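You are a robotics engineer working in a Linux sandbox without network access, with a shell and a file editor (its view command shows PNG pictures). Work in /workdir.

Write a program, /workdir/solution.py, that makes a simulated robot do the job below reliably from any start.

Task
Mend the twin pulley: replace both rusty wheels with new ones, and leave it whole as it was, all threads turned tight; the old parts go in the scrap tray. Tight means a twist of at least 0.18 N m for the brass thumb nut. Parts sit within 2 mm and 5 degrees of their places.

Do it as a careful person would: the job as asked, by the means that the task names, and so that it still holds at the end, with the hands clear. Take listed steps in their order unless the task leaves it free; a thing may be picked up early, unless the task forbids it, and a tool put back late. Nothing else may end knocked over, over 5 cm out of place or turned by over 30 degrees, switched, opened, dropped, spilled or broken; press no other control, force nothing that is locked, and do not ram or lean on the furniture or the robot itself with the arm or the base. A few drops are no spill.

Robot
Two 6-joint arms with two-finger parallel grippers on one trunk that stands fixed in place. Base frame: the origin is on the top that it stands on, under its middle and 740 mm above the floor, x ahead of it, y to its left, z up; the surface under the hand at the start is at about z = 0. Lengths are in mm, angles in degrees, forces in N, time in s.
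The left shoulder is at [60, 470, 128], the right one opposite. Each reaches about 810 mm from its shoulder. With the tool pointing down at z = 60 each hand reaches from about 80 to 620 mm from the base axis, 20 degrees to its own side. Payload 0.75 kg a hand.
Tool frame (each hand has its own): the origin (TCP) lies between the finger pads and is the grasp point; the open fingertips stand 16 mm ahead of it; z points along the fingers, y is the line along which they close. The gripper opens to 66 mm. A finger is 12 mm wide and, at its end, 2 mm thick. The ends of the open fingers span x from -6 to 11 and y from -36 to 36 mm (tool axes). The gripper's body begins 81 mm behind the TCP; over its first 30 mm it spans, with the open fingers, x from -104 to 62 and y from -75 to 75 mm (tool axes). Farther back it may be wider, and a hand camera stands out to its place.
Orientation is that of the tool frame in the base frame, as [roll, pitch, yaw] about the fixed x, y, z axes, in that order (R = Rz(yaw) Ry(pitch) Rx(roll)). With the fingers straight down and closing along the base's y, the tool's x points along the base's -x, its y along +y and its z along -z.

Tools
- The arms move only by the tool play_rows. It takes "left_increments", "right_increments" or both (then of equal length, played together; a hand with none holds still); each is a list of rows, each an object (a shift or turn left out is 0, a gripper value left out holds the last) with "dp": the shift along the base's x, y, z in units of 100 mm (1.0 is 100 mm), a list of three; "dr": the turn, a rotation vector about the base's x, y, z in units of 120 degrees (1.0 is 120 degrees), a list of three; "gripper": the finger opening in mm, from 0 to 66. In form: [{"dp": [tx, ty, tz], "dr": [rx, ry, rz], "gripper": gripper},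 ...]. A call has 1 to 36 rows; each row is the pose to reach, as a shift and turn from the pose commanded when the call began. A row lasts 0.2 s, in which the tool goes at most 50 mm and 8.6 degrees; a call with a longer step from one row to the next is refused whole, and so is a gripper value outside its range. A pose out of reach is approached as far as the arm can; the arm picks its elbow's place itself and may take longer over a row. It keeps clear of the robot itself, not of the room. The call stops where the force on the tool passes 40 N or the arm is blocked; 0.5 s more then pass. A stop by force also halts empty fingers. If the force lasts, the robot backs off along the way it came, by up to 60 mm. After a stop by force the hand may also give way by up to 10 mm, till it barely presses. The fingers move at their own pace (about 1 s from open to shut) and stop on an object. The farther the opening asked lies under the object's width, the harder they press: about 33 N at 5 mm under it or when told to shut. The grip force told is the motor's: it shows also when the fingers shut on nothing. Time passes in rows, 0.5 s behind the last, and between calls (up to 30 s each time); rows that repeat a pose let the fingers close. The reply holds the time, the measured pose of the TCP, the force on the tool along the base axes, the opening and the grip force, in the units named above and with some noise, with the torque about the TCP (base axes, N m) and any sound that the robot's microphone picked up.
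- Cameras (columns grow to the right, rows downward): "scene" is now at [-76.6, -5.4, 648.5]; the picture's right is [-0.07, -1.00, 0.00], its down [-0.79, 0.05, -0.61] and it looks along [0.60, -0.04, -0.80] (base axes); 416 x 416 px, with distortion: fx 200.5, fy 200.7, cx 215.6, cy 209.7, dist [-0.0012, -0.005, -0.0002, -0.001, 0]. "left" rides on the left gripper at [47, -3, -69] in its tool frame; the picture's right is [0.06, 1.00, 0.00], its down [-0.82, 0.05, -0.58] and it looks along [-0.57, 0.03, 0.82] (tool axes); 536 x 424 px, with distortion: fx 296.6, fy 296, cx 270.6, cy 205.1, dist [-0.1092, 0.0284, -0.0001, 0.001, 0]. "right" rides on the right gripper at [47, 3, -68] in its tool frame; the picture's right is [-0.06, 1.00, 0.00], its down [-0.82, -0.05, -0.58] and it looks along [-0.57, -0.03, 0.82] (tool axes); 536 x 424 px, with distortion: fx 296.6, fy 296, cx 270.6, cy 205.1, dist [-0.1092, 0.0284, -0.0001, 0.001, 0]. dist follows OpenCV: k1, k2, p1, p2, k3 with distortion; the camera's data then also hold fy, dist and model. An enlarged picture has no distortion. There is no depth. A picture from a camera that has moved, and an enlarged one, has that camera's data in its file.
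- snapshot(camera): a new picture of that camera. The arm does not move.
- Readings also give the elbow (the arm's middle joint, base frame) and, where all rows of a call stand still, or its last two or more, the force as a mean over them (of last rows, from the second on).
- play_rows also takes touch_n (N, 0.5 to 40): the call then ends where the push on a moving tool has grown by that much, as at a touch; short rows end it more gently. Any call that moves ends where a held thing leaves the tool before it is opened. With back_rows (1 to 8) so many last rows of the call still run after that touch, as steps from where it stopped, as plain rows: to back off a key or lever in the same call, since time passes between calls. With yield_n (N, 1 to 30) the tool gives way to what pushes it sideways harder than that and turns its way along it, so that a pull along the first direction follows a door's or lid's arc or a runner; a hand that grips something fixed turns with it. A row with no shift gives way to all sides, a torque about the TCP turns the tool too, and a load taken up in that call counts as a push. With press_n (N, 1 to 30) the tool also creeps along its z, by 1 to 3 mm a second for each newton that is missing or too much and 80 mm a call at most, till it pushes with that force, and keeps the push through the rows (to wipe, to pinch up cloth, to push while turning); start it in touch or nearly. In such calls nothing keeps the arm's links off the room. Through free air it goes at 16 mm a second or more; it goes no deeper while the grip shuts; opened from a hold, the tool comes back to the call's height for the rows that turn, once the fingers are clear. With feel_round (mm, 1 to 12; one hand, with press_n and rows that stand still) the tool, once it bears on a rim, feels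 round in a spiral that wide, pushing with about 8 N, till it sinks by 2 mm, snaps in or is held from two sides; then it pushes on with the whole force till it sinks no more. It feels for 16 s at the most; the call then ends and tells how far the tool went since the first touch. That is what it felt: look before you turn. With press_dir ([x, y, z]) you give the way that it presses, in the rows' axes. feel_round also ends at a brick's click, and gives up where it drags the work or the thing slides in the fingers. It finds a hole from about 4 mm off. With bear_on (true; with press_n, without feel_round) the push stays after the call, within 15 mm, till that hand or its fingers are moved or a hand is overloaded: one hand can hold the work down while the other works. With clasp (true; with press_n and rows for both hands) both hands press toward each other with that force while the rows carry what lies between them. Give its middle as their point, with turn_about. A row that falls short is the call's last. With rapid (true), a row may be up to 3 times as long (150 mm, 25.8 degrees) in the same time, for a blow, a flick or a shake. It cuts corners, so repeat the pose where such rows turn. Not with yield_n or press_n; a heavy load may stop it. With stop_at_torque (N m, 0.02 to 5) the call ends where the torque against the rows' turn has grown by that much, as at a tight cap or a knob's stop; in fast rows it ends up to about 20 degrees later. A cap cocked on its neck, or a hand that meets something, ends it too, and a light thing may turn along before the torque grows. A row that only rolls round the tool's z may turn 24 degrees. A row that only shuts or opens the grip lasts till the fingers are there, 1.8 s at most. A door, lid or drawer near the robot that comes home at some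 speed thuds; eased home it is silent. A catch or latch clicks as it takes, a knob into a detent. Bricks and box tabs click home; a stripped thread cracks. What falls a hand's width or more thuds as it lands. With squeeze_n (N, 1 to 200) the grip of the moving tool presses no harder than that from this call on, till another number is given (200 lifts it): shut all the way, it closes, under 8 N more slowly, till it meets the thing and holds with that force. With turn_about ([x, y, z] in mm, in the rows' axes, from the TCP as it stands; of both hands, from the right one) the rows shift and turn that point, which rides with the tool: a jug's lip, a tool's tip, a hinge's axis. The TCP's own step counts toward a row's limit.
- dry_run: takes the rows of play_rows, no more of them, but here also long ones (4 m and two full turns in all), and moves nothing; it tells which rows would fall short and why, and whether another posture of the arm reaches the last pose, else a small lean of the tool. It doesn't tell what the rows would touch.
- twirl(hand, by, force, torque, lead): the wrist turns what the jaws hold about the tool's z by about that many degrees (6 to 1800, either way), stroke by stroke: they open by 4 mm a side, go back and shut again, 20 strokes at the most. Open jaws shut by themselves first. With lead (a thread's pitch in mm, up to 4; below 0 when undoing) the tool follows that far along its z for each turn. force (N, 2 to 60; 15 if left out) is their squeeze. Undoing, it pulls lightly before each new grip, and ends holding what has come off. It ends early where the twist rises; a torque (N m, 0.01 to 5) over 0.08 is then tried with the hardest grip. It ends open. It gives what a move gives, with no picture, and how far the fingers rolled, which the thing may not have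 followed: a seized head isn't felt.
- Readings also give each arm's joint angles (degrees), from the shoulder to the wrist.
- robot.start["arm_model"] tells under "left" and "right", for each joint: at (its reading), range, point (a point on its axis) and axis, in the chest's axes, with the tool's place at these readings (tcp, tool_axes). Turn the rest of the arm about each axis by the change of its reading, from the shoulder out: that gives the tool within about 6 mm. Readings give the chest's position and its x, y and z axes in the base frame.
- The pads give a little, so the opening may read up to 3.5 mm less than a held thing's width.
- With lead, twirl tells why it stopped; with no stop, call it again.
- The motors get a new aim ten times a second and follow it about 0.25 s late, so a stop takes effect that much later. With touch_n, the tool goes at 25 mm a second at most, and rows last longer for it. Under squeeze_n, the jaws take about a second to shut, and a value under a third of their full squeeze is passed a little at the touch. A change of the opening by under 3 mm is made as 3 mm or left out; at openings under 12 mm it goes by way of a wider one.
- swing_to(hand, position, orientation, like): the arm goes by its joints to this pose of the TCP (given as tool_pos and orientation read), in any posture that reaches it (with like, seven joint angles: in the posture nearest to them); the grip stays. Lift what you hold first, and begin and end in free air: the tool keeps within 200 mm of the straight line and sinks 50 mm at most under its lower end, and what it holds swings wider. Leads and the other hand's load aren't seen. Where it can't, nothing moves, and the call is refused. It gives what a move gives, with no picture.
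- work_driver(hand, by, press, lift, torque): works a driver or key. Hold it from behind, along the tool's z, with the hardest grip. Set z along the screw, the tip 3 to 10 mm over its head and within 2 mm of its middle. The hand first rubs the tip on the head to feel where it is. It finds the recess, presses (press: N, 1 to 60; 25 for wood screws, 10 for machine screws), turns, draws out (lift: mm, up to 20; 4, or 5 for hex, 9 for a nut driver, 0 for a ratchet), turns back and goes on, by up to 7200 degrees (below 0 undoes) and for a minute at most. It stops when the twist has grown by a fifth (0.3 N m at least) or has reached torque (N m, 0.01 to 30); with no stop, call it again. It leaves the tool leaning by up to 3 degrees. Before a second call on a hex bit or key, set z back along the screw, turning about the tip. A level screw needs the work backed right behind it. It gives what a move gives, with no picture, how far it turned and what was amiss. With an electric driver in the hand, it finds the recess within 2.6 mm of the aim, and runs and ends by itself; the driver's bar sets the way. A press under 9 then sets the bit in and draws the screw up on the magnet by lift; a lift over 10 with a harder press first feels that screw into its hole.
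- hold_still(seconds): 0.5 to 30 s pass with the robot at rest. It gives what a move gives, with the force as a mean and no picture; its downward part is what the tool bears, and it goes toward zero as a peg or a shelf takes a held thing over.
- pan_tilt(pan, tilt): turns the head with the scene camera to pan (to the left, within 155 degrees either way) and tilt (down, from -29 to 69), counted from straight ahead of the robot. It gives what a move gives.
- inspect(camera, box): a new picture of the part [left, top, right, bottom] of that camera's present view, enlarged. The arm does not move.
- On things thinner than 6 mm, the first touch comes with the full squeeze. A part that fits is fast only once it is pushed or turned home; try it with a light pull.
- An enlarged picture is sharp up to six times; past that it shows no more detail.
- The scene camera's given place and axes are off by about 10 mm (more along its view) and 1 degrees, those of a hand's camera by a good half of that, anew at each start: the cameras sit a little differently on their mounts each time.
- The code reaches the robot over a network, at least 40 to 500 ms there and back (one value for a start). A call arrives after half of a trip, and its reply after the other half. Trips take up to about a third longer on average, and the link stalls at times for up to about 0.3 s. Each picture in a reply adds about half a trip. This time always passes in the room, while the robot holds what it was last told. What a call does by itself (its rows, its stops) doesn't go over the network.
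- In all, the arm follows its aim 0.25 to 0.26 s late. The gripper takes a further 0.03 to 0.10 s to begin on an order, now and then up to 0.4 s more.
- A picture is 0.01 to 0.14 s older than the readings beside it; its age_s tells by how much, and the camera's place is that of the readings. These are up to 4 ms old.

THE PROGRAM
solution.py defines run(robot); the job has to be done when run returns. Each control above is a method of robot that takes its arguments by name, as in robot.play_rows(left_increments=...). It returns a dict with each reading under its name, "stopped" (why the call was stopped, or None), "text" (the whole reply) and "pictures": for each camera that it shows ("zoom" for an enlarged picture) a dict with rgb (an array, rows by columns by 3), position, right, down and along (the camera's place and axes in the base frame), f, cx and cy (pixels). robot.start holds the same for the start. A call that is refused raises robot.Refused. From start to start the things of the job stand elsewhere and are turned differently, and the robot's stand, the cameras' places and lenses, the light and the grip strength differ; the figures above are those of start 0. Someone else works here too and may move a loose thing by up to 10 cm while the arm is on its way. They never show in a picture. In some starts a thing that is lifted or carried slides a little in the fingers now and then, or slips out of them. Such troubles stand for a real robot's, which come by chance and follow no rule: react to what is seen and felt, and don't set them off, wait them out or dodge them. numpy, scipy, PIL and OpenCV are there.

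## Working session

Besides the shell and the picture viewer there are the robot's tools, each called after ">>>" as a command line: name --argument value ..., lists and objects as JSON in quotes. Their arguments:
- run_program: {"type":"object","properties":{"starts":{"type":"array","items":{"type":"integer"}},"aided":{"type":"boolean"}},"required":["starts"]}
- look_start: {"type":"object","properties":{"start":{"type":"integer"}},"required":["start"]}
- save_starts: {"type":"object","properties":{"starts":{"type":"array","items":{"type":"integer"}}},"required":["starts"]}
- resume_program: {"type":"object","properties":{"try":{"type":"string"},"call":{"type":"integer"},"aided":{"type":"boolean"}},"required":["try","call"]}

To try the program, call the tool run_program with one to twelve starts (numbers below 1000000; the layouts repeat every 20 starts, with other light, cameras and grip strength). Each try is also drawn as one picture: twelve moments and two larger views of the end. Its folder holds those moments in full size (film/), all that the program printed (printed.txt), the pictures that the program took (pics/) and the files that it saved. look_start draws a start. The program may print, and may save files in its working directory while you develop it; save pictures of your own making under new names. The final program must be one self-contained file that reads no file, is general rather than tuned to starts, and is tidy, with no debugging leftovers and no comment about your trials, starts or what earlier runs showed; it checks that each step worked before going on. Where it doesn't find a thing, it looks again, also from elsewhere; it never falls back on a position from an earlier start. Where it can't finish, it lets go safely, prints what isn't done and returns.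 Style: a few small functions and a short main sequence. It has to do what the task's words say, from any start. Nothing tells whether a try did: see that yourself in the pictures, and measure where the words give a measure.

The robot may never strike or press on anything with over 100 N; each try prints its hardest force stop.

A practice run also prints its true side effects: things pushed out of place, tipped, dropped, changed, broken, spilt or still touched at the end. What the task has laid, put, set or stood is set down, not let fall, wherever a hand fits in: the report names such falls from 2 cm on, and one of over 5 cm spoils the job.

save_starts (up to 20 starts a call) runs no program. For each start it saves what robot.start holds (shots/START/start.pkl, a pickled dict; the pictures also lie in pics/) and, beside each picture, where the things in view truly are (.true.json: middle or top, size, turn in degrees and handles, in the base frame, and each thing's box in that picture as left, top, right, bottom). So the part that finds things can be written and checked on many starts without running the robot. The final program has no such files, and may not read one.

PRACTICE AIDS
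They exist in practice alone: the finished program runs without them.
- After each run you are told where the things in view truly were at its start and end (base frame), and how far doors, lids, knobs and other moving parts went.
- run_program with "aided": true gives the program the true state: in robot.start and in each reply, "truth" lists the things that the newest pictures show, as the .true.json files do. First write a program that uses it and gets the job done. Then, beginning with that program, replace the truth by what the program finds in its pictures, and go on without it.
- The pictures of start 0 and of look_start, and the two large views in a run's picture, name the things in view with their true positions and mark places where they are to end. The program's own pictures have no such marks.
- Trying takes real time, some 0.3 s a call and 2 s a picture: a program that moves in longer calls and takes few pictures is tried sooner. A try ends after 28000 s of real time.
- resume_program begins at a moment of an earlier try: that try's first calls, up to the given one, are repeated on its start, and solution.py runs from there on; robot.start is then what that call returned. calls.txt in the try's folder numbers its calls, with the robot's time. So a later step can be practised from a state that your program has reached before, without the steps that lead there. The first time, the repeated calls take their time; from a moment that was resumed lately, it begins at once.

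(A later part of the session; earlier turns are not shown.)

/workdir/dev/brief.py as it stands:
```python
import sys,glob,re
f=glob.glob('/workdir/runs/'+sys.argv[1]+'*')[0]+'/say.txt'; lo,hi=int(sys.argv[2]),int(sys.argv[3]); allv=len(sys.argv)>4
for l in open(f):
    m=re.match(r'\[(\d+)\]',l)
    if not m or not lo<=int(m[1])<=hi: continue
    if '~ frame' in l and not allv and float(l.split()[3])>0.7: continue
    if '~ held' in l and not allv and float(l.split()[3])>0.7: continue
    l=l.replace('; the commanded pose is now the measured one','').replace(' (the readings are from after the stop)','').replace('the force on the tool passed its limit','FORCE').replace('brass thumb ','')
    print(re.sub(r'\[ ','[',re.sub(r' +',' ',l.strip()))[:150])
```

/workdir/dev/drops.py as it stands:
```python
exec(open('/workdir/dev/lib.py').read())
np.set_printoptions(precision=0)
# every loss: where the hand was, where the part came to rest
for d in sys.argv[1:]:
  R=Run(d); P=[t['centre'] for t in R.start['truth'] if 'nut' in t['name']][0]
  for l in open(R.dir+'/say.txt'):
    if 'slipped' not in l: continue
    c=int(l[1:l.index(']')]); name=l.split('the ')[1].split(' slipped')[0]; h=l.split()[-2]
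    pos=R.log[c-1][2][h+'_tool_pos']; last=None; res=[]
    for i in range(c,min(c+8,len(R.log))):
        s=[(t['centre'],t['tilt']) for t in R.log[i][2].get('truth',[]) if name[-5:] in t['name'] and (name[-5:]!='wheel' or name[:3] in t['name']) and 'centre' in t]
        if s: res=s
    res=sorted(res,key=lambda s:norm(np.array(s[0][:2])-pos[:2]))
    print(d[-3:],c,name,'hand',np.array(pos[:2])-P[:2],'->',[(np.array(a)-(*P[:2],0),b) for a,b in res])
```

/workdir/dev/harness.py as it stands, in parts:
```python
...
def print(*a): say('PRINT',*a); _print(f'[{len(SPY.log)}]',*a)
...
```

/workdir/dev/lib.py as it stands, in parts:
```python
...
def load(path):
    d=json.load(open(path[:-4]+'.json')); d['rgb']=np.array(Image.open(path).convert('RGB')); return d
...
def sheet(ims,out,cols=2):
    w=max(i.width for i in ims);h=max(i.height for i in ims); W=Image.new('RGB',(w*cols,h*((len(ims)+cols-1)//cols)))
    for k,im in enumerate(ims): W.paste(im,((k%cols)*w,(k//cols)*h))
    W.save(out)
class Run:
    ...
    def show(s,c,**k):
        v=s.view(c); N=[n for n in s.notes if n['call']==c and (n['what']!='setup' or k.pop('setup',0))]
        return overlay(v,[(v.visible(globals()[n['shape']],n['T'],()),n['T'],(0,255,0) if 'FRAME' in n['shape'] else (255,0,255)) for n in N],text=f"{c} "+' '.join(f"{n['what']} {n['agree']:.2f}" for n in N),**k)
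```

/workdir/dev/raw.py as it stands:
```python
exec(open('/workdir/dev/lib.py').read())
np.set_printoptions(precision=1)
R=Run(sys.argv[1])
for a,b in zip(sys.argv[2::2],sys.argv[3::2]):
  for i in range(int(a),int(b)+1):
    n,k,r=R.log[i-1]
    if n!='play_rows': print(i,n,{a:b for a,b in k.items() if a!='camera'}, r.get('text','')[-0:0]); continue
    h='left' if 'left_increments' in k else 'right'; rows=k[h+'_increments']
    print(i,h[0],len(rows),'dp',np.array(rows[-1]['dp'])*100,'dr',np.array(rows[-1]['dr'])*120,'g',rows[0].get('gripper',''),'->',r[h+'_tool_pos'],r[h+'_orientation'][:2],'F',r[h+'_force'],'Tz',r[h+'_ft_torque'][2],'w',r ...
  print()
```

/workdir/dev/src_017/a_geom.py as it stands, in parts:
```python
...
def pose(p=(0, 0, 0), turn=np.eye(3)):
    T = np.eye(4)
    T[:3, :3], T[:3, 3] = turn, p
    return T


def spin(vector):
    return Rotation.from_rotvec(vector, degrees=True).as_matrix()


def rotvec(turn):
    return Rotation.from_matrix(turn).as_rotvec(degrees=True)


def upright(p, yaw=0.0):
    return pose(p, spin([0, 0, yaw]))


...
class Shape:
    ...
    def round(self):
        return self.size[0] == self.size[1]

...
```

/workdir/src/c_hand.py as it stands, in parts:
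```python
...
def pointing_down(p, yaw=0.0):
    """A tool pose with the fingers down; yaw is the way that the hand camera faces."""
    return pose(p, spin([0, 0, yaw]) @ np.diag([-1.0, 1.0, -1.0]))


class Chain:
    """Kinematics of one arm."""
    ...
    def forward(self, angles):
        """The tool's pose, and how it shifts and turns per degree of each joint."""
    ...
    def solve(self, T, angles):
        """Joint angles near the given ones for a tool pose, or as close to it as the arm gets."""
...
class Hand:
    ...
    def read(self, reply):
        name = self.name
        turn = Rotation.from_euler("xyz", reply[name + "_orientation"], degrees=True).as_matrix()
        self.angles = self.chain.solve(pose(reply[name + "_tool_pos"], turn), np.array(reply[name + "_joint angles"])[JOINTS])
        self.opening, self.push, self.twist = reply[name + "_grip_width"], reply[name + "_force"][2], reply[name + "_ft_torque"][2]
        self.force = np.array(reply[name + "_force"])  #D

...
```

View /workdir/dev/m.png

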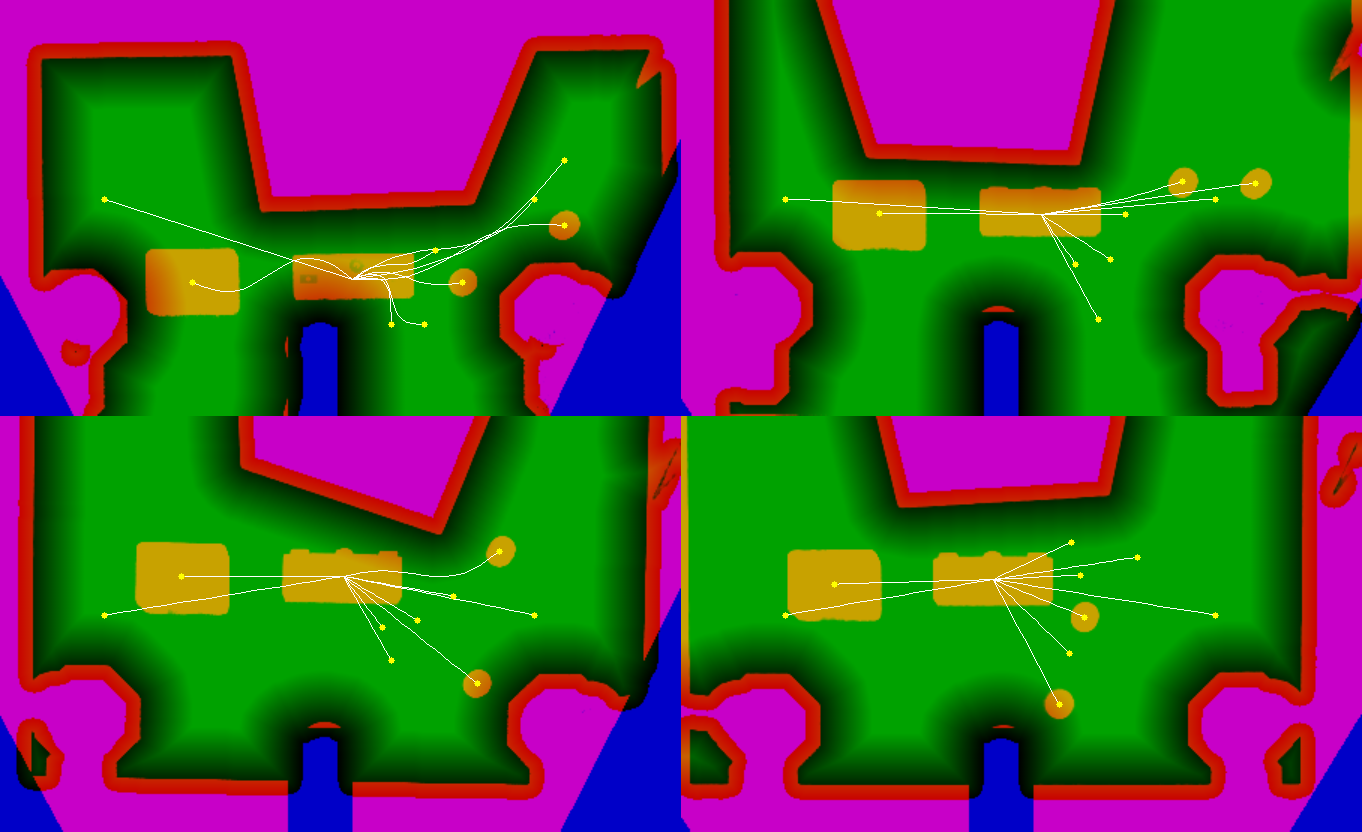

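>>> run_program --starts '[100,101,110,129,131,138,139,156]' --aided true

```text
start 100: the program ran to its end; ended at 798 s after 654 calls; force stops 0; side effects: none; picture: runs/019_start100/film.png
truly, at the start (base frame, mm): new wheel middle [276.0, -268.0, 6.0], turned -166.0 degrees; new wheel middle [141.0, -208.0, 6.0], turned -126.0 degrees; pulley cover plate middle [290.0, -80.0, 53.0], turned -90.0 degrees; brass thumb nut middle [290.0, -80.0, 64.0], turned -90.0 degrees; rusty wheel middle [290.0, -40.0, 34.0], turned -90.0 degrees; rusty wheel middle [290.0, -120.0, 34.0], turned -90.0 degrees; scrap tray top [280.0, 230.0, 4.0], turned -90.0 degrees; leaflet middle [529.0, -85.0, 133.0], turned -88.0 degrees; scrap tray middle [280.0, 230.0, 14.0], turned -90.0 degrees
truly, at the end (base frame, mm): new wheel middle [290.0, -120.0, 34.0], turned -104.0 degrees; new wheel middle [290.0, -40.0, 34.0], turned -115.0 degrees; pulley cover plate middle [290.0, -80.0, 53.0], turned -90.0 degrees; brass thumb nut middle [290.0, -80.0, 63.0], turned -60.0 degrees; rusty wheel middle [280.0, 272.0, 10.0], turned -85.0 degrees; rusty wheel middle [280.0, 190.0, 10.0], turned -163.0 degrees; scrap tray top [279.0, 230.0, 4.0], turned -90.0 degrees; scrap tray middle [279.0, 230.0, 14.0], turned -90.0 degrees
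[41] the right hand missed the brass thumb nut
[245] the rusty wheel slipped in the left hand
[305] the new wheel is no longer under the hand
[652] the brass thumb nut is tightened with 0.36 N m

start 101: the program ran to its end; ended at 711 s after 575 calls; force stops 0; side effects: none; picture: runs/019_start101/film.png
truly, at the start (base frame, mm): new wheel middle [301.0, -316.0, 6.0], turned 97.0 degrees; new wheel middle [221.0, -216.0, 6.0], turned 111.0 degrees; pulley cover plate middle [290.0, 20.0, 53.0], turned -90.0 degrees; brass thumb nut middle [290.0, 20.0, 64.0], turned -90.0 degrees; rusty wheel middle [290.0, 60.0, 34.0], turned -90.0 degrees; rusty wheel middle [290.0, -20.0, 34.0], turned -90.0 degrees; scrap tray top [280.0, 330.0, 4.0], turned -90.0 degrees; leaflet middle [569.0, -46.0, 133.0], turned -91.0 degrees; scrap tray middle [280.0, 330.0, 14.0], turned -90.0 degrees
truly, at the end (base frame, mm): new wheel middle [290.0, -20.0, 34.0], turned 161.0 degrees; new wheel middle [290.0, 60.0, 34.0], turned 70.0 degrees; steel collar middle [290.0, -20.0, 44.0], turned -92.0 degrees; pulley cover plate middle [290.0, 20.0, 53.0], turned -90.0 degrees; brass thumb nut middle [290.0, 20.0, 63.0], turned -39.0 degrees; rusty wheel middle [276.0, 370.0, 10.0], turned -87.0 degrees; rusty wheel middle [274.0, 287.0, 10.0], turned -90.0 degrees; scrap tray top [274.0, 329.0, 4.0], turned -90.0 degrees; scrap tray middle [274.0, 329.0, 14.0], turned -90.0 degrees
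[257] the new wheel slipped in the right hand
[573] the brass thumb nut is tightened with 0.37 N m

start 110: the program ran to its end; ended at 820 s after 665 calls; force stops 1, the hardest at 40 N; side effects: none; picture: runs/019_start110/film.png
truly, at the start (base frame, mm): new wheel middle [142.0, -340.0, 6.0], turned -57.0 degrees; new wheel middle [247.0, -269.0, 6.0], turned 62.0 degrees; pulley cover plate middle [190.0, -80.0, 53.0], turned -90.0 degrees; brass thumb nut middle [190.0, -80.0, 64.0], turned -90.0 degrees; rusty wheel middle [190.0, -40.0, 34.0], turned -90.0 degrees; rusty wheel middle [190.0, -120.0, 34.0], turned -90.0 degrees; scrap tray top [180.0, 230.0, 4.0], turned -90.0 degrees; leaflet middle [430.0, -180.0, 133.0], turned -89.0 degrees; scrap tray middle [180.0, 230.0, 14.0], turned -90.0 degrees
truly, at the end (base frame, mm): new wheel middle [190.0, -120.0, 34.0], turned -15.0 degrees; steel collar middle [190.0, -40.0, 44.0], turned -87.0 degrees; new wheel middle [190.0, -40.0, 34.0], turned 112.0 degrees; pulley cover plate middle [190.0, -80.0, 53.0], turned -90.0 degrees; brass thumb nut middle [190.0, -80.0, 63.0], turned 0.0 degrees; rusty wheel middle [179.0, 273.0, 10.0], turned -85.0 degrees; rusty wheel middle [176.0, 194.0, 10.0], turned 174.0 degrees; scrap tray top [179.0, 230.0, 4.0], turned -90.0 degrees; leaflet middle [430.0, -180.0, 133.0], turned -89.0 degrees; scrap tray middle [179.0, 230.0, 14.0], turned -90.0 degrees
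[247] the rusty wheel slipped in the left hand
[288] the left arm was stopped in row 7 (left hand): the force on the tool passed its limit at 40 N (the readings are from after the stop); the commanded pose is now the measured one
[319] the rusty wheel is nowhere to be seen
[663] the brass thumb nut is tightened with 0.33 N m

start 129: the program ran to its end; ended at 834 s after 623 calls; force stops 0; side effects: none; picture: runs/019_start129/film.png
truly, at the start (base frame, mm): new wheel middle [328.0, -219.0, 6.0], turned 74.0 degrees; new wheel middle [260.0, -307.0, 6.0], turned 51.0 degrees; pulley cover plate middle [340.0, -30.0, 53.0], turned -90.0 degrees; brass thumb nut middle [340.0, -30.0, 64.0], turned -90.0 degrees; rusty wheel middle [340.0, 10.0, 34.0], turned -90.0 degrees; rusty wheel middle [340.0, -70.0, 34.0], turned -90.0 degrees; scrap tray top [330.0, 280.0, 4.0], turned -90.0 degrees; leaflet middle [601.0, -37.0, 133.0], turned -100.0 degrees; scrap tray middle [330.0, 280.0, 14.0], turned -90.0 degrees
truly, at the end (base frame, mm): new wheel middle [340.0, 10.0, 34.0], turned 124.0 degrees; steel collar middle [340.0, 10.0, 44.0], turned -88.0 degrees; new wheel middle [340.0, -70.0, 34.0], turned 102.0 degrees; steel collar middle [340.0, -70.0, 44.0], turned -78.0 degrees; pulley cover plate middle [340.0, -30.0, 53.0], turned -90.0 degrees; brass thumb nut middle [340.0, -30.0, 63.0], turned -35.0 degrees; rusty wheel middle [330.0, 315.0, 10.0], turned -88.0 degrees; rusty wheel middle [328.0, 244.0, 10.0], turned -135.0 degrees; scrap tray top [329.0, 280.0, 4.0], turned -90.0 degrees; scrap tray middle [329.0, 280.0, 14.0], turned -90.0 degrees
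[271] the new wheel is no longer under the hand
[621] the brass thumb nut is tightened with 0.33 N m

start 131: the program ran to its end; ended at 754 s after 616 calls; force stops 0; side effects: none; picture: runs/019_start131/film.png
truly, at the start (base frame, mm): new wheel middle [303.0, -362.0, 6.0], turned -44.0 degrees; new wheel middle [302.0, -506.0, 6.0], turned 41.0 degrees; pulley cover plate middle [240.0, -80.0, 53.0], turned -90.0 degrees; brass thumb nut middle [240.0, -80.0, 64.0], turned -90.0 degrees; rusty wheel middle [240.0, -40.0, 34.0], turned -90.0 degrees; rusty wheel middle [240.0, -120.0, 34.0], turned -90.0 degrees; scrap tray top [230.0, 230.0, 4.0], turned -90.0 degrees; scrap tray middle [230.0, 230.0, 14.0], turned -90.0 degrees
truly, at the end (base frame, mm): new wheel middle [240.0, -40.0, 34.0], turned 25.0 degrees; new wheel middle [240.0, -120.0, 34.0], turned 141.0 degrees; steel collar middle [240.0, -120.0, 44.0], turned -89.0 degrees; pulley cover plate middle [240.0, -80.0, 53.0], turned -90.0 degrees; brass thumb nut middle [240.0, -80.0, 63.0], turned -2.0 degrees; rusty wheel middle [229.0, 264.0, 10.0], turned -93.0 degrees; rusty wheel middle [229.0, 185.0, 10.0], turned -119.0 degrees; scrap tray top [230.0, 230.0, 4.0], turned -90.0 degrees; scrap tray middle [230.0, 230.0, 14.0], turned -90.0 degrees
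[135] the brass thumb nut slipped in the right hand
[171] the cover plate slipped in the right hand
[192] the right hand missed the cover plate
[277] the rusty wheel slipped in the right hand
[374] the new wheel slipped in the right hand
[614] the brass thumb nut is tightened with 0.52 N m

start 138: the program ran to its end; ended at 778 s after 572 calls; force stops 0; side effects: none; picture: runs/019_start138/film.png
truly, at the start (base frame, mm): new wheel middle [142.0, -44.0, 6.0], turned 9.0 degrees; new wheel middle [223.0, -271.0, 6.0], turned -118.0 degrees; pulley cover plate middle [290.0, 20.0, 53.0], turned -90.0 degrees; brass thumb nut middle [290.0, 20.0, 64.0], turned -90.0 degrees; rusty wheel middle [290.0, 60.0, 34.0], turned -90.0 degrees; rusty wheel middle [290.0, -20.0, 34.0], turned -90.0 degrees; scrap tray top [280.0, 330.0, 4.0], turned -90.0 degrees; leaflet middle [505.0, -70.0, 133.0], turned -107.0 degrees; scrap tray middle [280.0, 330.0, 14.0], turned -90.0 degrees
truly, at the end (base frame, mm): new wheel middle [290.0, 60.0, 34.0], turned -5.0 degrees; new wheel middle [290.0, -20.0, 34.0], turned -81.0 degrees; pulley cover plate middle [290.0, 20.0, 53.0], turned -90.0 degrees; brass thumb nut middle [290.0, 20.0, 63.0], turned -51.0 degrees; rusty wheel middle [278.0, 370.0, 10.0], turned -90.0 degrees; rusty wheel middle [274.0, 293.0, 10.0], turned -86.0 degrees; scrap tray top [278.0, 330.0, 4.0], turned -90.0 degrees; scrap tray middle [278.0, 330.0, 14.0], turned -90.0 degrees
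[570] the brass thumb nut is tightened with 0.33 N m

start 139: the program ran to its end; ended at 668 s after 469 calls; force stops 0; side effects: none; picture: runs/019_start139/film.png
truly, at the start (base frame, mm): new wheel middle [158.0, -272.0, 6.0], turned -33.0 degrees; new wheel middle [-7.0, -232.0, 6.0], turned 33.0 degrees; pulley cover plate middle [190.0, -80.0, 53.0], turned -90.0 degrees; brass thumb nut middle [190.0, -80.0, 64.0], turned -90.0 degrees; rusty wheel middle [190.0, -40.0, 34.0], turned -90.0 degrees; rusty wheel middle [190.0, -120.0, 34.0], turned -90.0 degrees; scrap tray top [180.0, 230.0, 4.0], turned -90.0 degrees; leaflet middle [444.0, -127.0, 133.0], turned -92.0 degrees; scrap tray middle [180.0, 230.0, 14.0], turned -90.0 degrees
truly, at the end (base frame, mm): new wheel middle [190.0, -120.0, 34.0], turned -31.0 degrees; steel collar middle [8.0, -276.0, 11.0], turned -142.0 degrees; new wheel middle [190.0, -40.0, 34.0], turned 13.0 degrees; steel collar middle [190.0, -120.0, 44.0], turned -70.0 degrees; pulley cover plate middle [295.0, -457.0, 4.0], turned -90.0 degrees; brass thumb nut middle [90.0, -166.0, 7.0], turned -160.0 degrees; rusty wheel middle [177.0, 274.0, 10.0], turned -89.0 degrees; rusty wheel middle [170.0, 190.0, 10.0], turned 27.0 degrees; scrap tray top [179.0, 229.0, 4.0], turned -92.0 degrees; scrap tray middle [179.0, 229.0, 14.0], turned -92.0 degrees; leaflet middle [444.0, -127.0, 133.0], turned -92.0 degrees
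[44] the right hand missed the brass thumb nut
[409] the steel collar slipped in the right hand
[439] the steel collar is nowhere to be seen
[468] the steel collar is nowhere to be seen
[469] not done: put on steel collar
[469] not done: put on cover plate
[469] not done: screw on brass thumb nut

start 156: the program ran to its end; ended at 823 s after 601 calls; force stops 0; side effects: none; picture: runs/019_start156/film.png
truly, at the start (base frame, mm): new wheel middle [237.0, -496.0, 6.0], turned 118.0 degrees; new wheel middle [127.0, -296.0, 6.0], turned -162.0 degrees; pulley cover plate middle [140.0, -80.0, 53.0], turned -90.0 degrees; brass thumb nut middle [140.0, -80.0, 64.0], turned -90.0 degrees; rusty wheel middle [140.0, -40.0, 34.0], turned -90.0 degrees; rusty wheel middle [140.0, -120.0, 34.0], turned -90.0 degrees; scrap tray top [130.0, 230.0, 4.0], turned -90.0 degrees; leaflet middle [374.0, -108.0, 133.0], turned -89.0 degrees
truly, at the end (base frame, mm): new wheel middle [140.0, -120.0, 34.0], turned -144.0 degrees; steel collar middle [140.0, -40.0, 44.0], turned -109.0 degrees; new wheel middle [140.0, -40.0, 34.0], turned -145.0 degrees; steel collar middle [140.0, -120.0, 44.0], turned -90.0 degrees; pulley cover plate middle [140.0, -80.0, 53.0], turned -90.0 degrees; brass thumb nut middle [140.0, -80.0, 63.0], turned -56.0 degrees; rusty wheel middle [132.0, 273.0, 10.0], turned -88.0 degrees; rusty wheel middle [131.0, 192.0, 10.0], turned -110.0 degrees; scrap tray top [132.0, 229.0, 4.0], turned -89.0 degrees; scrap tray middle [132.0, 229.0, 14.0], turned -89.0 degrees; leaflet middle [374.0, -108.0, 133.0], turned -89.0 degrees
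[364] the steel collar is no longer under the hand
[599] the brass thumb nut is tightened with 0.33 N m
```

```bash
cd /workdir && python3 dev/brief.py 019_start100 28 50; python3 dev/raw.py 019_start100 34 42;  python3 dev/brief.py 019_start139 30 52; python3 dev/raw.py 019_start139 38 45; python3 dev/slips.py 019 | cut -c1-190; NOM="2.2 -25 3.7 3" python3 dev/takes2.py 019
```

```text
[28] survey [288. 228.] [array([147., -210.]), array([276., -267.]), array([27., -699.]), array([441., 96.])]
[33] ~ measure nut 0.73 [-0. 0. 0.4] [-0.1 -1.4 -0. ]
[33] nut height 57.44 [([290.0, -80.0, 64.0], 0)]
[35] line [1.1 0.3] 5.75 0.29
[40] take nut 34.60 [1.8 -0.2 16.6] [-1.2 -2.4 0.5]
[41] PRINT the right hand missed the nut
[47] ~ measure nut 0.94 [-0. 0. -0.5] [-0.8 -0.7 0. ]
[47] nut height 56.90 [([290.0, -80.0, 64.0], 0)]
[49] line [0.4 -0.5] 7.70 0.21
34 r 2 dp [ 0.5  4.  12. ] dr [ 1.1 -1.   0. ] g  -> [289.4, -82.8, 79.6] [179.7, 0.0] F [1.2, 0.6, -0.3] Tz 0.0 w 47.2 
35 snapshot {} 
36 r 2 dp [ -0.6  -1.1 -12.3] dr [-1.3  0.8 -0. ] g  -> [289.7, -81.9, 77.3] [179.7, 0.0] F [-0.2, -0.8, 0.2] Tz 0.01 w 47.2 
37 r 2 dp [-0.2 -0.4 -3.7] dr [-0.4  0.2 -0. ] g  -> [289.6, -82.0, 74.7] [179.7, 0.3] F [-1.3, -1.6, -0.2] Tz 0.01 w 47.2 
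38 r 2 dp [-0.1 -0.1 -1.1] dr [-0.1  0.1  0. ] g  -> [288.5, -83.0, 71.2] [180.0, 0.9] F [-0.7, -3.0, 0.4] Tz -0.05 w 47.2 
39 r 2 dp [1.9 1.3 0.7] dr [ 0.4 -0.6  0.1] g  -> [289.5, -81.5, 71.2] [179.8, 0.4] F [0.5, 0.0, -0.1] Tz -0.02 w 47.2 
40 r 1 dp [0. 0. 0.] dr [0. 0. 0.] g 0.0 -> [289.8, -82.4, 71.2] [179.4, 0.8] F [-1.2, -2.4, 0.5] Tz 0.48 w 34.6 
41 r 1 dp [0. 0. 0.] dr [0. 0. 0.] g 47.0 -> [289.7, -81.2, 71.0] [179.5, 0.5] F [0.6, -0.2, 0.2] Tz 0.0 w 46.8 
42 r 8 dp [ 1.3  1.4 51.2] dr [ 1.4 -1.   0.3] g  -> [289.5, -81.0, 111.5] [179.4, 0.4] F [-0.6, -0.3, -1.7] Tz -0.01 w 46.8 

[33] ~ measure nut 0.89 [-0. -0. -0.2] [-0.1 -0.3 0. ]
[33] nut height 56.84 [([190.0, -80.0, 64.0], 0)]
[35] line [1.1 0.7] 7.05 0.08
[37] line [1.2 1.2] 7.26 0.07
[39] line [-0.2 -0.6] 7.55 0.55
[43] take nut 32.50 [1.5 0. 16.7] [-0.6 -0.5 1.8]
[44] PRINT the right hand missed the nut
[50] ~ measure nut 0.87 [-0. 0. 0.] [-0.3 -0.2 0. ]
[50] nut height 56.89 [([190.0, -80.0, 64.0], 0)]
[52] line [-0.3 0.8] 8.39 0.47
38 r 2 dp [ 0.7  1.  -1.3] dr [ 0.2 -0.1  0. ] g  -> [193.8, -84.8, 81.1] [179.2, 0.5] F [0.6, 0.6, -0.5] Tz -0.01 w 47.1 
39 snapshot {} 
40 r 2 dp [ -0.4  -1.3 -11.6] dr [-1.5  0.5 -0. ] g  -> [193.9, -84.9, 76.1] [179.4, 1.0] F [-0.7, -0.7, 0.5] Tz -0.01 w 47.1 
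41 r 2 dp [-0.1 -0.4 -3.5] dr [-0.5  0.2  0. ] g  -> [193.7, -84.9, 72.4] [179.5, 1.3] F [-0.6, 0.3, 0.4] Tz 0.02 w 47.1 
42 r 2 dp [ 0.7 -0.8  0. ] dr [-0.2 -0.2  0.1] g  -> [194.3, -85.4, 72.1] [179.3, 1.4] F [0.1, 0.1, 0.4] Tz -0.01 w 47.1 
43 r 1 dp [0. 0. 0.] dr [0. 0. 0.] g 0.0 -> [193.8, -85.9, 70.9] [179.5, 1.7] F [-0.6, -0.5, 1.8] Tz -0.19 w 32.5 
44 r 1 dp [0. 0. 0.] dr [0. 0. 0.] g 47.0 -> [191.1, -85.9, 70.7] [179.3, 2.1] F [0.0, -0.2, 0.5] Tz 0.02 w 46.8 
45 r 8 dp [ 0.3  3.2 50.6] dr [ 1.4 -0.5  0.1] g  -> [191.9, -84.0, 110.0] [179.3, 2.1] F [0.1, -0.8, -1.9] Tz -0.03 w 46.8 

019_start100 244 row 6 ( of 7 maxstep 20.0 0.0 from [185. -15.  15.] to [186. -18. 100.] w 5.4 t 322.2 [243] take rusty wheel 49.30 [ 2.7 -1.8 17.4] [-0.
019_start101 256 row 6 ( of 7 maxstep 20.0 0.0 from [ 305. -316.   16.] to [ 306. -315.  100.] w 1.4 t 338.6 [255] take new wheel 49.00 [ 2.9  1.8 17.4] [-0.5 
019_start110 246 row 8 ( of 17 maxstep 21.0 7.0 from [112.  86. 108.] to [150. 175. 122.] w 1.9 t 324.6 [244] take rusty wheel 49.40 [ 3.9 -1.6 18.8] [0.5
019_start131 134 row 12  of 15 maxstep 12.0 15.0 from [239. -81. 110.] to [ 153. -141.  117.] w 0.0 t 168.8 [127] take brass thumb nut 28.90 [ 1.6  0.1 18. ] 
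019_start131 170 row 9 ( of 9 maxstep 9.0 1.0 from [ 239. -103.   64.] to [ 239. -102.  111.] w 0.0 t 210.6 [169] take cover plate 32.60 [-22.8   0.3  16.8] [
019_start131 276 row 1 ( of 3 maxstep 4.0 0.0 from [140.  78.  35.] to [141.  78.  35.] w 17.0 t 343.2 [271] take rusty wheel 49.20 [ 4.2  0.7 16.8] [-0.
019_start131 373 row 5 ( of 7 maxstep 20.0 0.0 from [ 304. -360.   16.] to [ 306. -358.   79.] w 8.1 t 471.2 [372] take new wheel 49.20 [ 1.8 -0.9 18. ] [-2.2 
019_start139 408 row 6 ( of 7 maxstep 20.0 0.0 from [  98. -234.   16.] to [  99. -230.   97.] w 0.0 t 596.3 [407] take steel collar 20.50 [ 5.  -1.2 18.2] [-1
nut mat 8 radial -1.0 0.8 tang -0.0 0.9 x.rad -0.9 take x 3.1 0.9 held-take -0.2 0.4 held 3.0 0.6 z 18.3
nut seated 102 radial -0.0 0.8 tang 0.0 0.6 x.rad 0.9 take x 2.1 0.9 held-take -0.4 0.5 held 1.7 0.8 z 17.6
plate mat 8 radial 0.3 1.1 tang -0.4 0.8 x.rad -0.7 take x -25.1 0.5 held-take 0.1 0.3 held -25.0 0.7 z 17.6
plate seated 9 radial -0.7 1.0 tang -0.2 0.8 x.rad -0.9 take x -24.2 1.0 held-take -0.1 0.5 held -24.5 1.2 z 16.2
collar mat 16 radial -0.5 1.0 tang 0.2 2.5 x.rad -1.0 take x 4.1 1.0 held-take -1.3 0.6 held 2.8 0.9 z 17.7
collar seated 16 radial -0.7 0.8 tang -0.0 0.6 x.rad -0.9 take x 4.5 0.8 held-take -1.0 0.4 held 3.5 0.9 z 17.5
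wheel mat 27 radial -0.1 0.9 tang -0.4 1.3 x.rad -0.9 take x 3.2 0.9 held-take -0.1 0.5 held 3.2 0.9 z 17.8
wheel seated 17 radial 0.3 0.9 tang 0.3 0.9 x.rad -0.9 take x 3.0 0.9 held-take -0.6 0.9 held 2.4 1.2 z 15.3
150 37 -0.2 1.0
330 9 -0.3 1.1
400 5 0.0 0.8
470 8 -0.3 0.9
```

```bash
cd /workdir && python3 dev/brief.py 019_start110 244 335; python3 dev/raw.py 019_start110 286 290; python3 dev/drops.py 019_start100 019_start101 019_start110 019_start131 019_start139 | cut -c1-170
```

```text
[244] take rusty wheel 49.40 [3.9 -1.6 18.8] [0.5 2.8 8.7]
[246] stopped stopped in row 8 (left hand): the held thing left the tool []
[247] PRINT the rusty wheel slipped in the left hand
[249] ~ spot rusty wheel 0.79 [-17.7 -62.4 -1.5] [0.3 -1.3 -0. ]
[249] seen [76. 104.3 -1.5] 1.35 [([142.0, -340.0, 6.0], 0), ([247.0, -269.0, 6.0], 0), ([190.0, -40.0, 34.0], 0), ([74.0, 108.0, 6.0], 180)]
[251] ~ spot rusty wheel 0.94 [0.4 2.7 3.2] [0.2 0.8 0. ]
[251] seen [78.3 105.8 1.7] 0.82 [([142.0, -340.0, 6.0], 0), ([247.0, -269.0, 6.0], 0), ([190.0, -40.0, 34.0], 0), ([74.0, 108.0, 6.0], 180)]
[253] ~ spot rusty wheel 0.96 [0. 0.4 -0.5] [0.4 -0.1 0. ]
[253] seen [78.6 106.1 1.2] 0.40 [([142.0, -340.0, 6.0], 0), ([247.0, -269.0, 6.0], 0), ([190.0, -40.0, 34.0], 0), ([74.0, 108.0, 6.0], 180)]
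[256] ~ spot rusty wheel 0.86 [-0.1 -1.9 1.3] [0.6 1. -0. ]
[256] seen [77.2 104.9 2.5] 1.13 [([142.0, -340.0, 6.0], 0), ([247.0, -269.0, 6.0], 0), ([190.0, -40.0, 34.0], 0), ([74.0, 108.0, 6.0], 180)]
[257] line [-0.9 -0.4] 7.75 0.15
[263] felt 0.80 [0.8 0.7 10.8]
[266] take rusty wheel 49.10 [3.4 -0.2 18.8] [-0.3 0.9 4.9]
[269] ~ spot scrap tray 0.88 [-9.8 16.9 -2.1] [0.9 1.5 -0.2]
[277] felt 12.90 [-0.9 1.4 8.9]
[278] set down rusty wheel [178.6 188.9 4.9] 4.00 0.62 [-1.7 1. 2.9]
[284] line [0.9 -0.6] 4.09 0.34
[287] take rusty wheel 50.20 [2.2 1.5 12.2] [0.1 -0.1 4. ]
[288] stopped stopped in row 7 (left hand): FORCE at 40 N []
[288] PRINT the left arm was stopped in row 7 (left hand): FORCE at 40 N
[291] ~ held 0.11 [-0.2 -0.1 -0.6] [0.1 -0.5 -0. ]
[297] felt 11.86 [-3. 3. 9.]
[298] set down rusty wheel [300. 111. 3.7] 3.85 0.36 [-0.9 0.5 1.3]
[302] ~ spot rusty wheel loose nothing
[319] PRINT the rusty wheel is nowhere to be seen
[321] ~ spot rusty wheel lost nothing
286 l 2 dp [ 2.5 -2.6  0.4] dr [-0.8 -0.7 -0.1] g  -> [190.1, -40.5, 41.6] [-179.9, -0.3] F [-0.9, 2.4, 0.2] Tz 0.03 w 65.9 
287 l 1 dp [0. 0. 0.] dr [0. 0. 0.] g 0.0 -> [189.6, -41.0, 41.5] [-179.8, -0.1] F [0.1, -0.1, 4.0] Tz 0.04 w 50.2 
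288 l 13 dp [-0.  -1.7 88.6] dr [-2.  -0.4  0. ] g  -> [189.7, -39.7, 44.2] [-179.7, -1.1] F [0.3, -0.8, 0.3] Tz 0.05 w 60.1 stopped in row 7 (left hand): the force 
289 l 13 dp [ 0.4 -1.9 79.7] dr [-1.3 -0.3 -0.3] g  -> [191.2, -42.1, 112.1] [-179.7, -1.0] F [0.5, -0.2, -1.5] Tz -0.03 w 50.4 
290 l 14 dp [107.4 157.   -9.5] dr [-0.3  0.2 30.6] g  -> [296.1, 111.9, 114.5] [179.9, 0.2] F [1.8, -0.8, -0.5] Tz -0.05 w 50.4 

100 245 rusty wheel hand [-103.   62.] -> [(array([-102.,   64.,    6.]), 0), (array([ 0., 40., 34.]), 0)]
101 257 new wheel hand [  16. -335.] -> [(array([  13., -338.,    6.]), 0), (array([ -69., -236.,    6.]), 0)]
110 247 rusty wheel hand [-40. 255.] -> [(array([-116.,  188.,    6.]), 180), (array([ 0., 40., 34.]), 0)]
131 135 brass thumb nut hand [-87. -61.] -> [(array([-74., -47.,   7.]), 0)]
131 171 cover plate hand [ -1. -22.] -> [(array([-54., -16.,  25.]), 20)]
131 277 rusty wheel hand [-99. 157.] -> [(array([-99., 155.,   6.]), 0), (array([ 0., 40., 34.]), 0)]
131 374 new wheel hand [  67. -278.] -> [(array([  62., -281.,    6.]), 0), (array([  0., -40.,  34.]), 0)]
139 409 steel collar hand [ -91. -150.] -> [(array([-182., -196.,   11.]), 90), (array([  0., -40.,  44.]), 0)]
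```

```bash
cd /workdir && python3 dev/brief.py 019_start131 169 215;  python3 dev/brief.py 019_start131 595 620 | tail -14; python3 dev/brief.py 019_start139 405 440
```

```text
[169] take cover plate 32.60 [-22.8 0.3 16.8] [0. -0.3 1.8]
[170] stopped stopped in row 9 (right hand): the held thing left the tool []
[171] PRINT the cover plate slipped in the right hand
[173] ~ spot cover plate lost nothing
[177] ~ spot cover plate 0.96 [0.4 -4.2 21.4] [-7.1 -17.6 -3.5]
[177] seen [190.1 -97.1 21.4] 18.93 [([186.0, -96.0, 25.0], 20)]
[179] ~ spot cover plate 0.93 [0.1 -0.3 0.2] [-0.9 0.1 -0.1]
[179] seen [190.3 -97.2 21.7] 19.20 [([186.0, -96.0, 25.0], 20)]
[181] ~ spot cover plate 0.95 [-0.4 -0. 0.2] [-0.3 0.1 0.1]
[181] seen [190.2 -97.5 21.7] 19.26 [([186.0, -96.0, 25.0], 20)]
[184] ~ spot cover plate 0.96 [0.1 -0.9 0.8] [-0.4 0.5 -0.1]
[184] seen [190.8 -98. 22.6] 18.96 [([186.0, -96.0, 25.0], 20)]
[185] line [-1.5 1.3] 6.99 0.20
[186] line [-0.9 0.5] 5.29 0.60
[188] felt 4.49 [1.4 0.6 8.1]
[191] take cover plate 0.00 [-24.9 -1.9 16.3] [0.1 0.6 0.7]
[192] PRINT the right hand missed the cover plate
[195] ~ spot cover plate lost nothing
[199] ~ spot cover plate 0.97 [3.4 -1.5 -2.4] [0.2 -1.3 -0.1]
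[199] seen [170.1 -84. -2.4] 1.33 [([167.0, -82.0, 4.0], 0)]
[201] ~ spot cover plate 0.92 [-0.8 -0.3 2.2] [0.4 -0. -0.1]
[201] seen [170.2 -84.8 -0.2] 0.36 [([167.0, -82.0, 4.0], 0)]
[203] ~ spot cover plate 0.91 [-0.1 -0.2 0.2] [-0.3 -0.1 -0.1]
[203] seen [170.4 -84.9 -0.1] 0.36 [([167.0, -82.0, 4.0], 0)]
[206] ~ spot cover plate 0.93 [0.4 -0.2 0. ] [-0.3 -0.1 -0.3]
[206] seen [170.7 -84.6 -0. ] 0.32 [([167.0, -82.0, 4.0], 0)]
[207] line [-0.4 1.1] 7.90 0.30
[212] take cover plate 32.60 [-25.8 -1.2 17.8] [-0.2 -0.8 6.9]
[595] line [-0.2 0.1] 6.16 0.82
[599] take nut 28.90 [1.4 -0.5 18.9] [-0.1 -3.4 0.4]
[604] ~ measure nut 0.73 [-0. -0. -1.] [0.8 -0.1 0. ]
[604] nut height 58.51 [([240.0, -80.0, 63.0], 0)]
[606] line [0.2 -2.9] 6.54 0.26
[608] line [-0.9 -0.2] 7.42 1.13
[612] take nut 28.10 [1.5 -0.6 16.2] [-0.7 -2.6 1.2]
[613] twist 12 0.52 28.50 [-2.0]
[614] PRINT the nut is tightened with 0.52 N m
[407] take steel collar 20.50 [5. -1.2 18.2] [-1.2 -0.6 3.2]
[408] stopped stopped in row 6 (right hand): the held thing left the tool []
[409] PRINT the steel collar slipped in the right hand
[412] ~ spot steel collar lost nothing
[416] ~ spot steel collar lost nothing
[433] ~ spot steel collar lost nothing
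[435] ~ spot steel collar lost nothing
[437] ~ spot steel collar lost nothing
[439] ~ spot steel collar lost nothing
[439] PRINT the steel collar is nowhere to be seen
```

```bash
cd /workdir && python3 dev/raw.py 019_start110 281 287 | cut -c1-150; python3 dev/raw.py 019_start139 410 418 | cut -c1-120; python3 - <<'EOF'
exec(open('/workdir/dev/lib.py').read())
R=Run('019_start139'); Q=Run('019_start110')
print([c for c in R.pics if 409<c<440],[c for c in Q.pics if 288<c<335])
sheet([R.show(c,scale=1) for c in (412,414,416)]+[Q.show(c,scale=1) for c in (291,302,321)],'/workdir/dev/m.png',3)
EOF
```

```text
281 l 9 dp [   6.7 -231.5   -9.1] dr [0.9 0.7 0.1] g 66.0 -> [190.6, -39.9, 101.8] [180.0, 0.6] F [-1.8, 4.5, -0.7] Tz -0.01 w 65.9 
282 snapshot {} 
283 l 7 dp [  0.3   1.8 -55.8] dr [ 0.7  0.3 -0.8] g  -> [190.0, -41.7, 51.3] [-179.9, 0.3] F [-0.3, -0.4, 1.2] Tz 0.08 w 65.9 
284 snapshot {} 
285 l 2 dp [-0.2  0.9 -6.2] dr [0.7 0.2 0. ] g  -> [189.6, -40.8, 45.6] [-179.8, 0.0] F [1.2, 0.2, 0.3] Tz 0.06 w 65.9 
286 l 2 dp [ 2.5 -2.6  0.4] dr [-0.8 -0.7 -0.1] g  -> [190.1, -40.5, 41.6] [-179.9, -0.3] F [-0.9, 2.4, 0.2] Tz 0.03 w 65.9 
287 l 1 dp [0. 0. 0.] dr [0. 0. 0.] g 0.0 -> [189.6, -41.0, 41.5] [-179.8, -0.1] F [0.1, -0.1, 4.0] Tz 0.04 w 50.2 

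410 r 4 dp [ 0.3  2.2 17. ] dr [ 0.8 -0.1  0. ] g  -> [99.7, -231.4, 109.9] [-178.9, 0.5] F [0.1, 0.1, -1.2] Tz 0.03 w 0
411 r 2 dp [-1.  -7.6 25.7] dr [-1.8  0.7 -1.4] g 39.0 -> [97.7, -237.8, 135.3] [-179.4, -1.4] F [0.1, 0.1, -0.9] Tz 0.0
412 snapshot {} 
413 r 6 dp [ -3.9 -22.  133.1] dr [-0.  -0.3  2. ] g 66.0 -> [95.7, -255.9, 268.9] [-179.1, -1.0] F [-0.2, -0.2, -1.1] T
414 snapshot {} 
415 r 7 dp [ -84.8  -25.1 -140.4] dr [-1.8  0.3 29.2] g 39.0 -> [11.8, -280.2, 134.0] [-179.7, -1.9] F [-0.7, 0.4, 0.4] 
416 snapshot {} 
417 r 14 dp [ 261.  -152.9  137.9] dr [   0.5   -1.5 -111.4] g  -> [268.2, -431.4, 268.0] [-178.6, -1.4] F [-1.3, 0.2, -
418 pan_tilt {'pan': 0, 'tilt': 58} 

[412, 414, 416, 419, 420, 421, 422, 423, 424, 426, 427, 428, 429, 430, 431, 433, 435, 437, 439] [291, 302, 304, 307, 308, 309, 310, 311, 312, 314, 315, 316, 317, 318, 319, 321, 323, 326, 327, 328, 329, 330, 331, 333, 334]
```

View /workdir/dev/m.png

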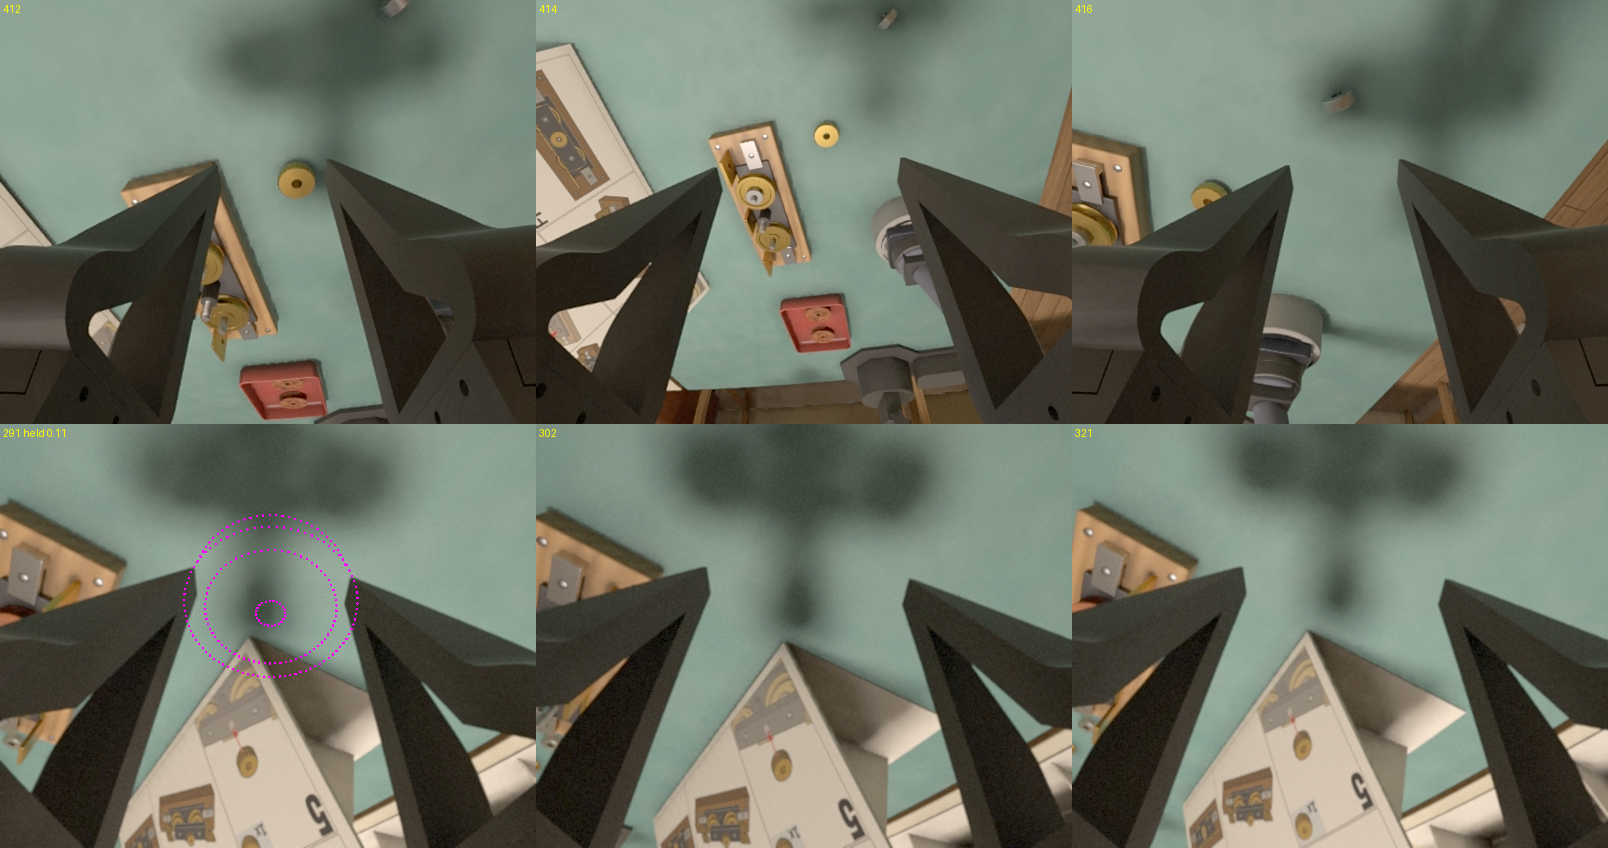

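```bash
cd /workdir && python3 - <<'EOF'
exec(open('/workdir/dev/lib.py').read())
np.set_printoptions(precision=0)
R=Run('019_start110')
print([(c,R.log[c-1][2]['left_gripper_force'],R.log[c-1][2]['left_grip_width']) for c in (287,288,289,290,292)])
g=[]
for d in sorted(glob.glob('/workdir/runs/019_*')):
    P=pickle.load(open(d+'/log.pkl','rb')); f=[r[h+'_gripper_force'] for n,k,r in P['log'] if n=='play_rows' for h in('left','right') if h+'_increments' in k and k[h+'_increments'][0].get('gripper')==0]
    g.append((min(f),max(f)))
print(g)
ch=Chain(R.start,'right'); print(ch.range); print(ch.points,ch.axes,ch.at)
for r in (220,280,340,400,460,520):
    out=[]
    for lean in (-50,-45,-38,0,42,50):
        T=upright((60,-470,0),70)@pose((r,0,10),spin([0,-lean,0]))@pointing_down((0,0,12))
        a=ch.solve(T,ch.solve(upright((60,-470,0),70)@pointing_down((r,0,60)),ch.at)); E=ch.forward(a)[0]
        out.append((lean,round(a[4]),round(norm(rotvec((inv(T)@E)[:3,:3]))),round(norm((T-E)[:3,3]))))
    print(r,out)
# on-edge and steep cases on record
for d in sorted(glob.glob('/workdir/runs/01[5-9]_*')):
    P=pickle.load(open(d+'/log.pkl','rb')); seen={}
    for i,(n,k,r) in enumerate(P['log'][:900]):
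        if n=='snapshot':
            for t in r.get('truth',[]):
                if 'centre' in t and 30<t.get('tilt',0)<150 and t['centre'][2]<60 or 'nut' in t['name'] and t.get('tilt',0)>150: seen.setdefault((t['name'],tuple(np.round(np.array(t['centre'])/8)*8),t['tilt']),[]).append(i+1)
    for k,v in seen.items(): print(d[-12:],k[0],np.array(k[1]),k[2],v[:10])
EOF
```

```text
[(287, 33.7, 50.2), (288, 0.1, 60.1), (289, 0.1, 50.4), (290, 0.1, 50.4), (292, 0.1, 50.4)]
[(29.4, 30.8), (28.2, 29.6), (32.4, 33.7), (31.6, 33.5), (25.8, 33.6), (29.9, 31.5), (32.4, 33.5), (32.4, 33.8)]
[[-175.  175.]
 [-104.   70.]
 [   2.  178.]
 [-175.  175.]
 [-105.  126.]
 [ -inf   inf]]
[[  60. -470.   80.]
 [  60. -470.  128.]
 [  -9. -490.  425.]
 [ 180. -436.  463.]
 [ 274. -409.  482.]
 [ 272. -409.  377.]] [[ 0.  0.  1.]
 [-0.  1.  0.]
 [-0.  1.  0.]
 [ 1.  0.  0.]
 [-0.  1.  0.]
 [-0. -0. -1.]] [ 16. -25. 104.   0. 102.  16.]
220 [(-50, 91, 0, 0), (-45, 87, 0, 0), (-38, 81, 0, 0), (0, 45, 0, 0), (42, -11, 0, 0), (50, -32, 2, 15)]
280 [(-50, 99, 0, 0), (-45, 94, 0, 0), (-38, 87, 0, 0), (0, 47, 0, 0), (42, -15, 0, 0), (50, -33, 0, 0)]
340 [(-50, 108, 0, 0), (-45, 102, 0, 0), (-38, 95, 0, 0), (0, 50, 0, 0), (42, -13, 0, 0), (50, -29, 0, 0)]
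400 [(-50, 120, 0, 0), (-45, 113, 0, 0), (-38, 105, 0, 0), (0, 55, 0, 0), (42, -9, 0, 0), (50, -24, 0, 0)]
460 [(-50, 126, 32, 81), (-45, 126, 19, 51), (-38, 120, 0, 0), (0, 62, 0, 0), (42, -4, 0, 0), (50, -18, 0, 0)]
520 [(-50, 126, 26, 39), (-45, 126, 21, 38), (-38, 126, 14, 37), (0, 71, 0, 0), (42, 2, 0, 0), (50, -12, 0, 0)]
017_start104 brass thumb nut [ 216. -112.    8.] 180 [126, 128, 131, 134, 136, 139, 141, 143, 145, 147]
017_start108 steel collar [168. 136.   8.] 90 [216, 218, 220, 237, 240, 250, 259, 273, 288, 299]
017_start111 steel collar [ 56. -16.   8.] 90 [167, 169, 179, 182, 185, 187, 189, 192, 202, 204]
017_start112 brass thumb nut [200.  80.   8.] 180 [134, 136, 139, 141, 143, 145, 147, 149, 151, 153]
017_start114 steel collar [ 296. -128.   32.] 40 [361, 363, 366, 374, 376, 386, 393, 395, 398]
018_start129 brass thumb nut [168. -80.   8.] 180 [433, 435, 437, 439, 441, 444, 446, 448]
018_start129 brass thumb nut [344. -24.  96.] 176 [455]
018_start129 brass thumb nut [344. -32.  88.] 179 [457]
018_start129 brass thumb nut [336. -32.  80.] 180 [459]
018_start129 brass thumb nut [336. -32.  72.] 177 [461]
018_start129 brass thumb nut [336. -32.  72.] 178 [468]
018_start129 brass thumb nut [336. -32.  64.] 180 [472, 475, 477, 479, 481, 515, 517, 519, 555, 557]
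018_start129 brass thumb nut [344. -32.  64.] 180 [878, 880, 882]
018_start131 steel collar [ 240. -120.   56.] 37 [345]
018_start131 steel collar [ 240. -120.   56.] 31 [349]
018_start131 brass thumb nut [2448. 1760. -728.] 90 [429]
018_start131 brass thumb nut [3552. 2112. -728.] 90 [431]
018_start131 brass thumb nut [4336. 2344. -728.] 90 [433]
018_start131 brass thumb nut [4448. 2344. -728.] 90 [435, 452, 454, 456, 458, 460, 462, 464, 481, 483]
019_start139 steel collar [   8. -272.    8.] 90 [412, 414, 416, 433, 435, 437, 439, 441, 443, 445]
```

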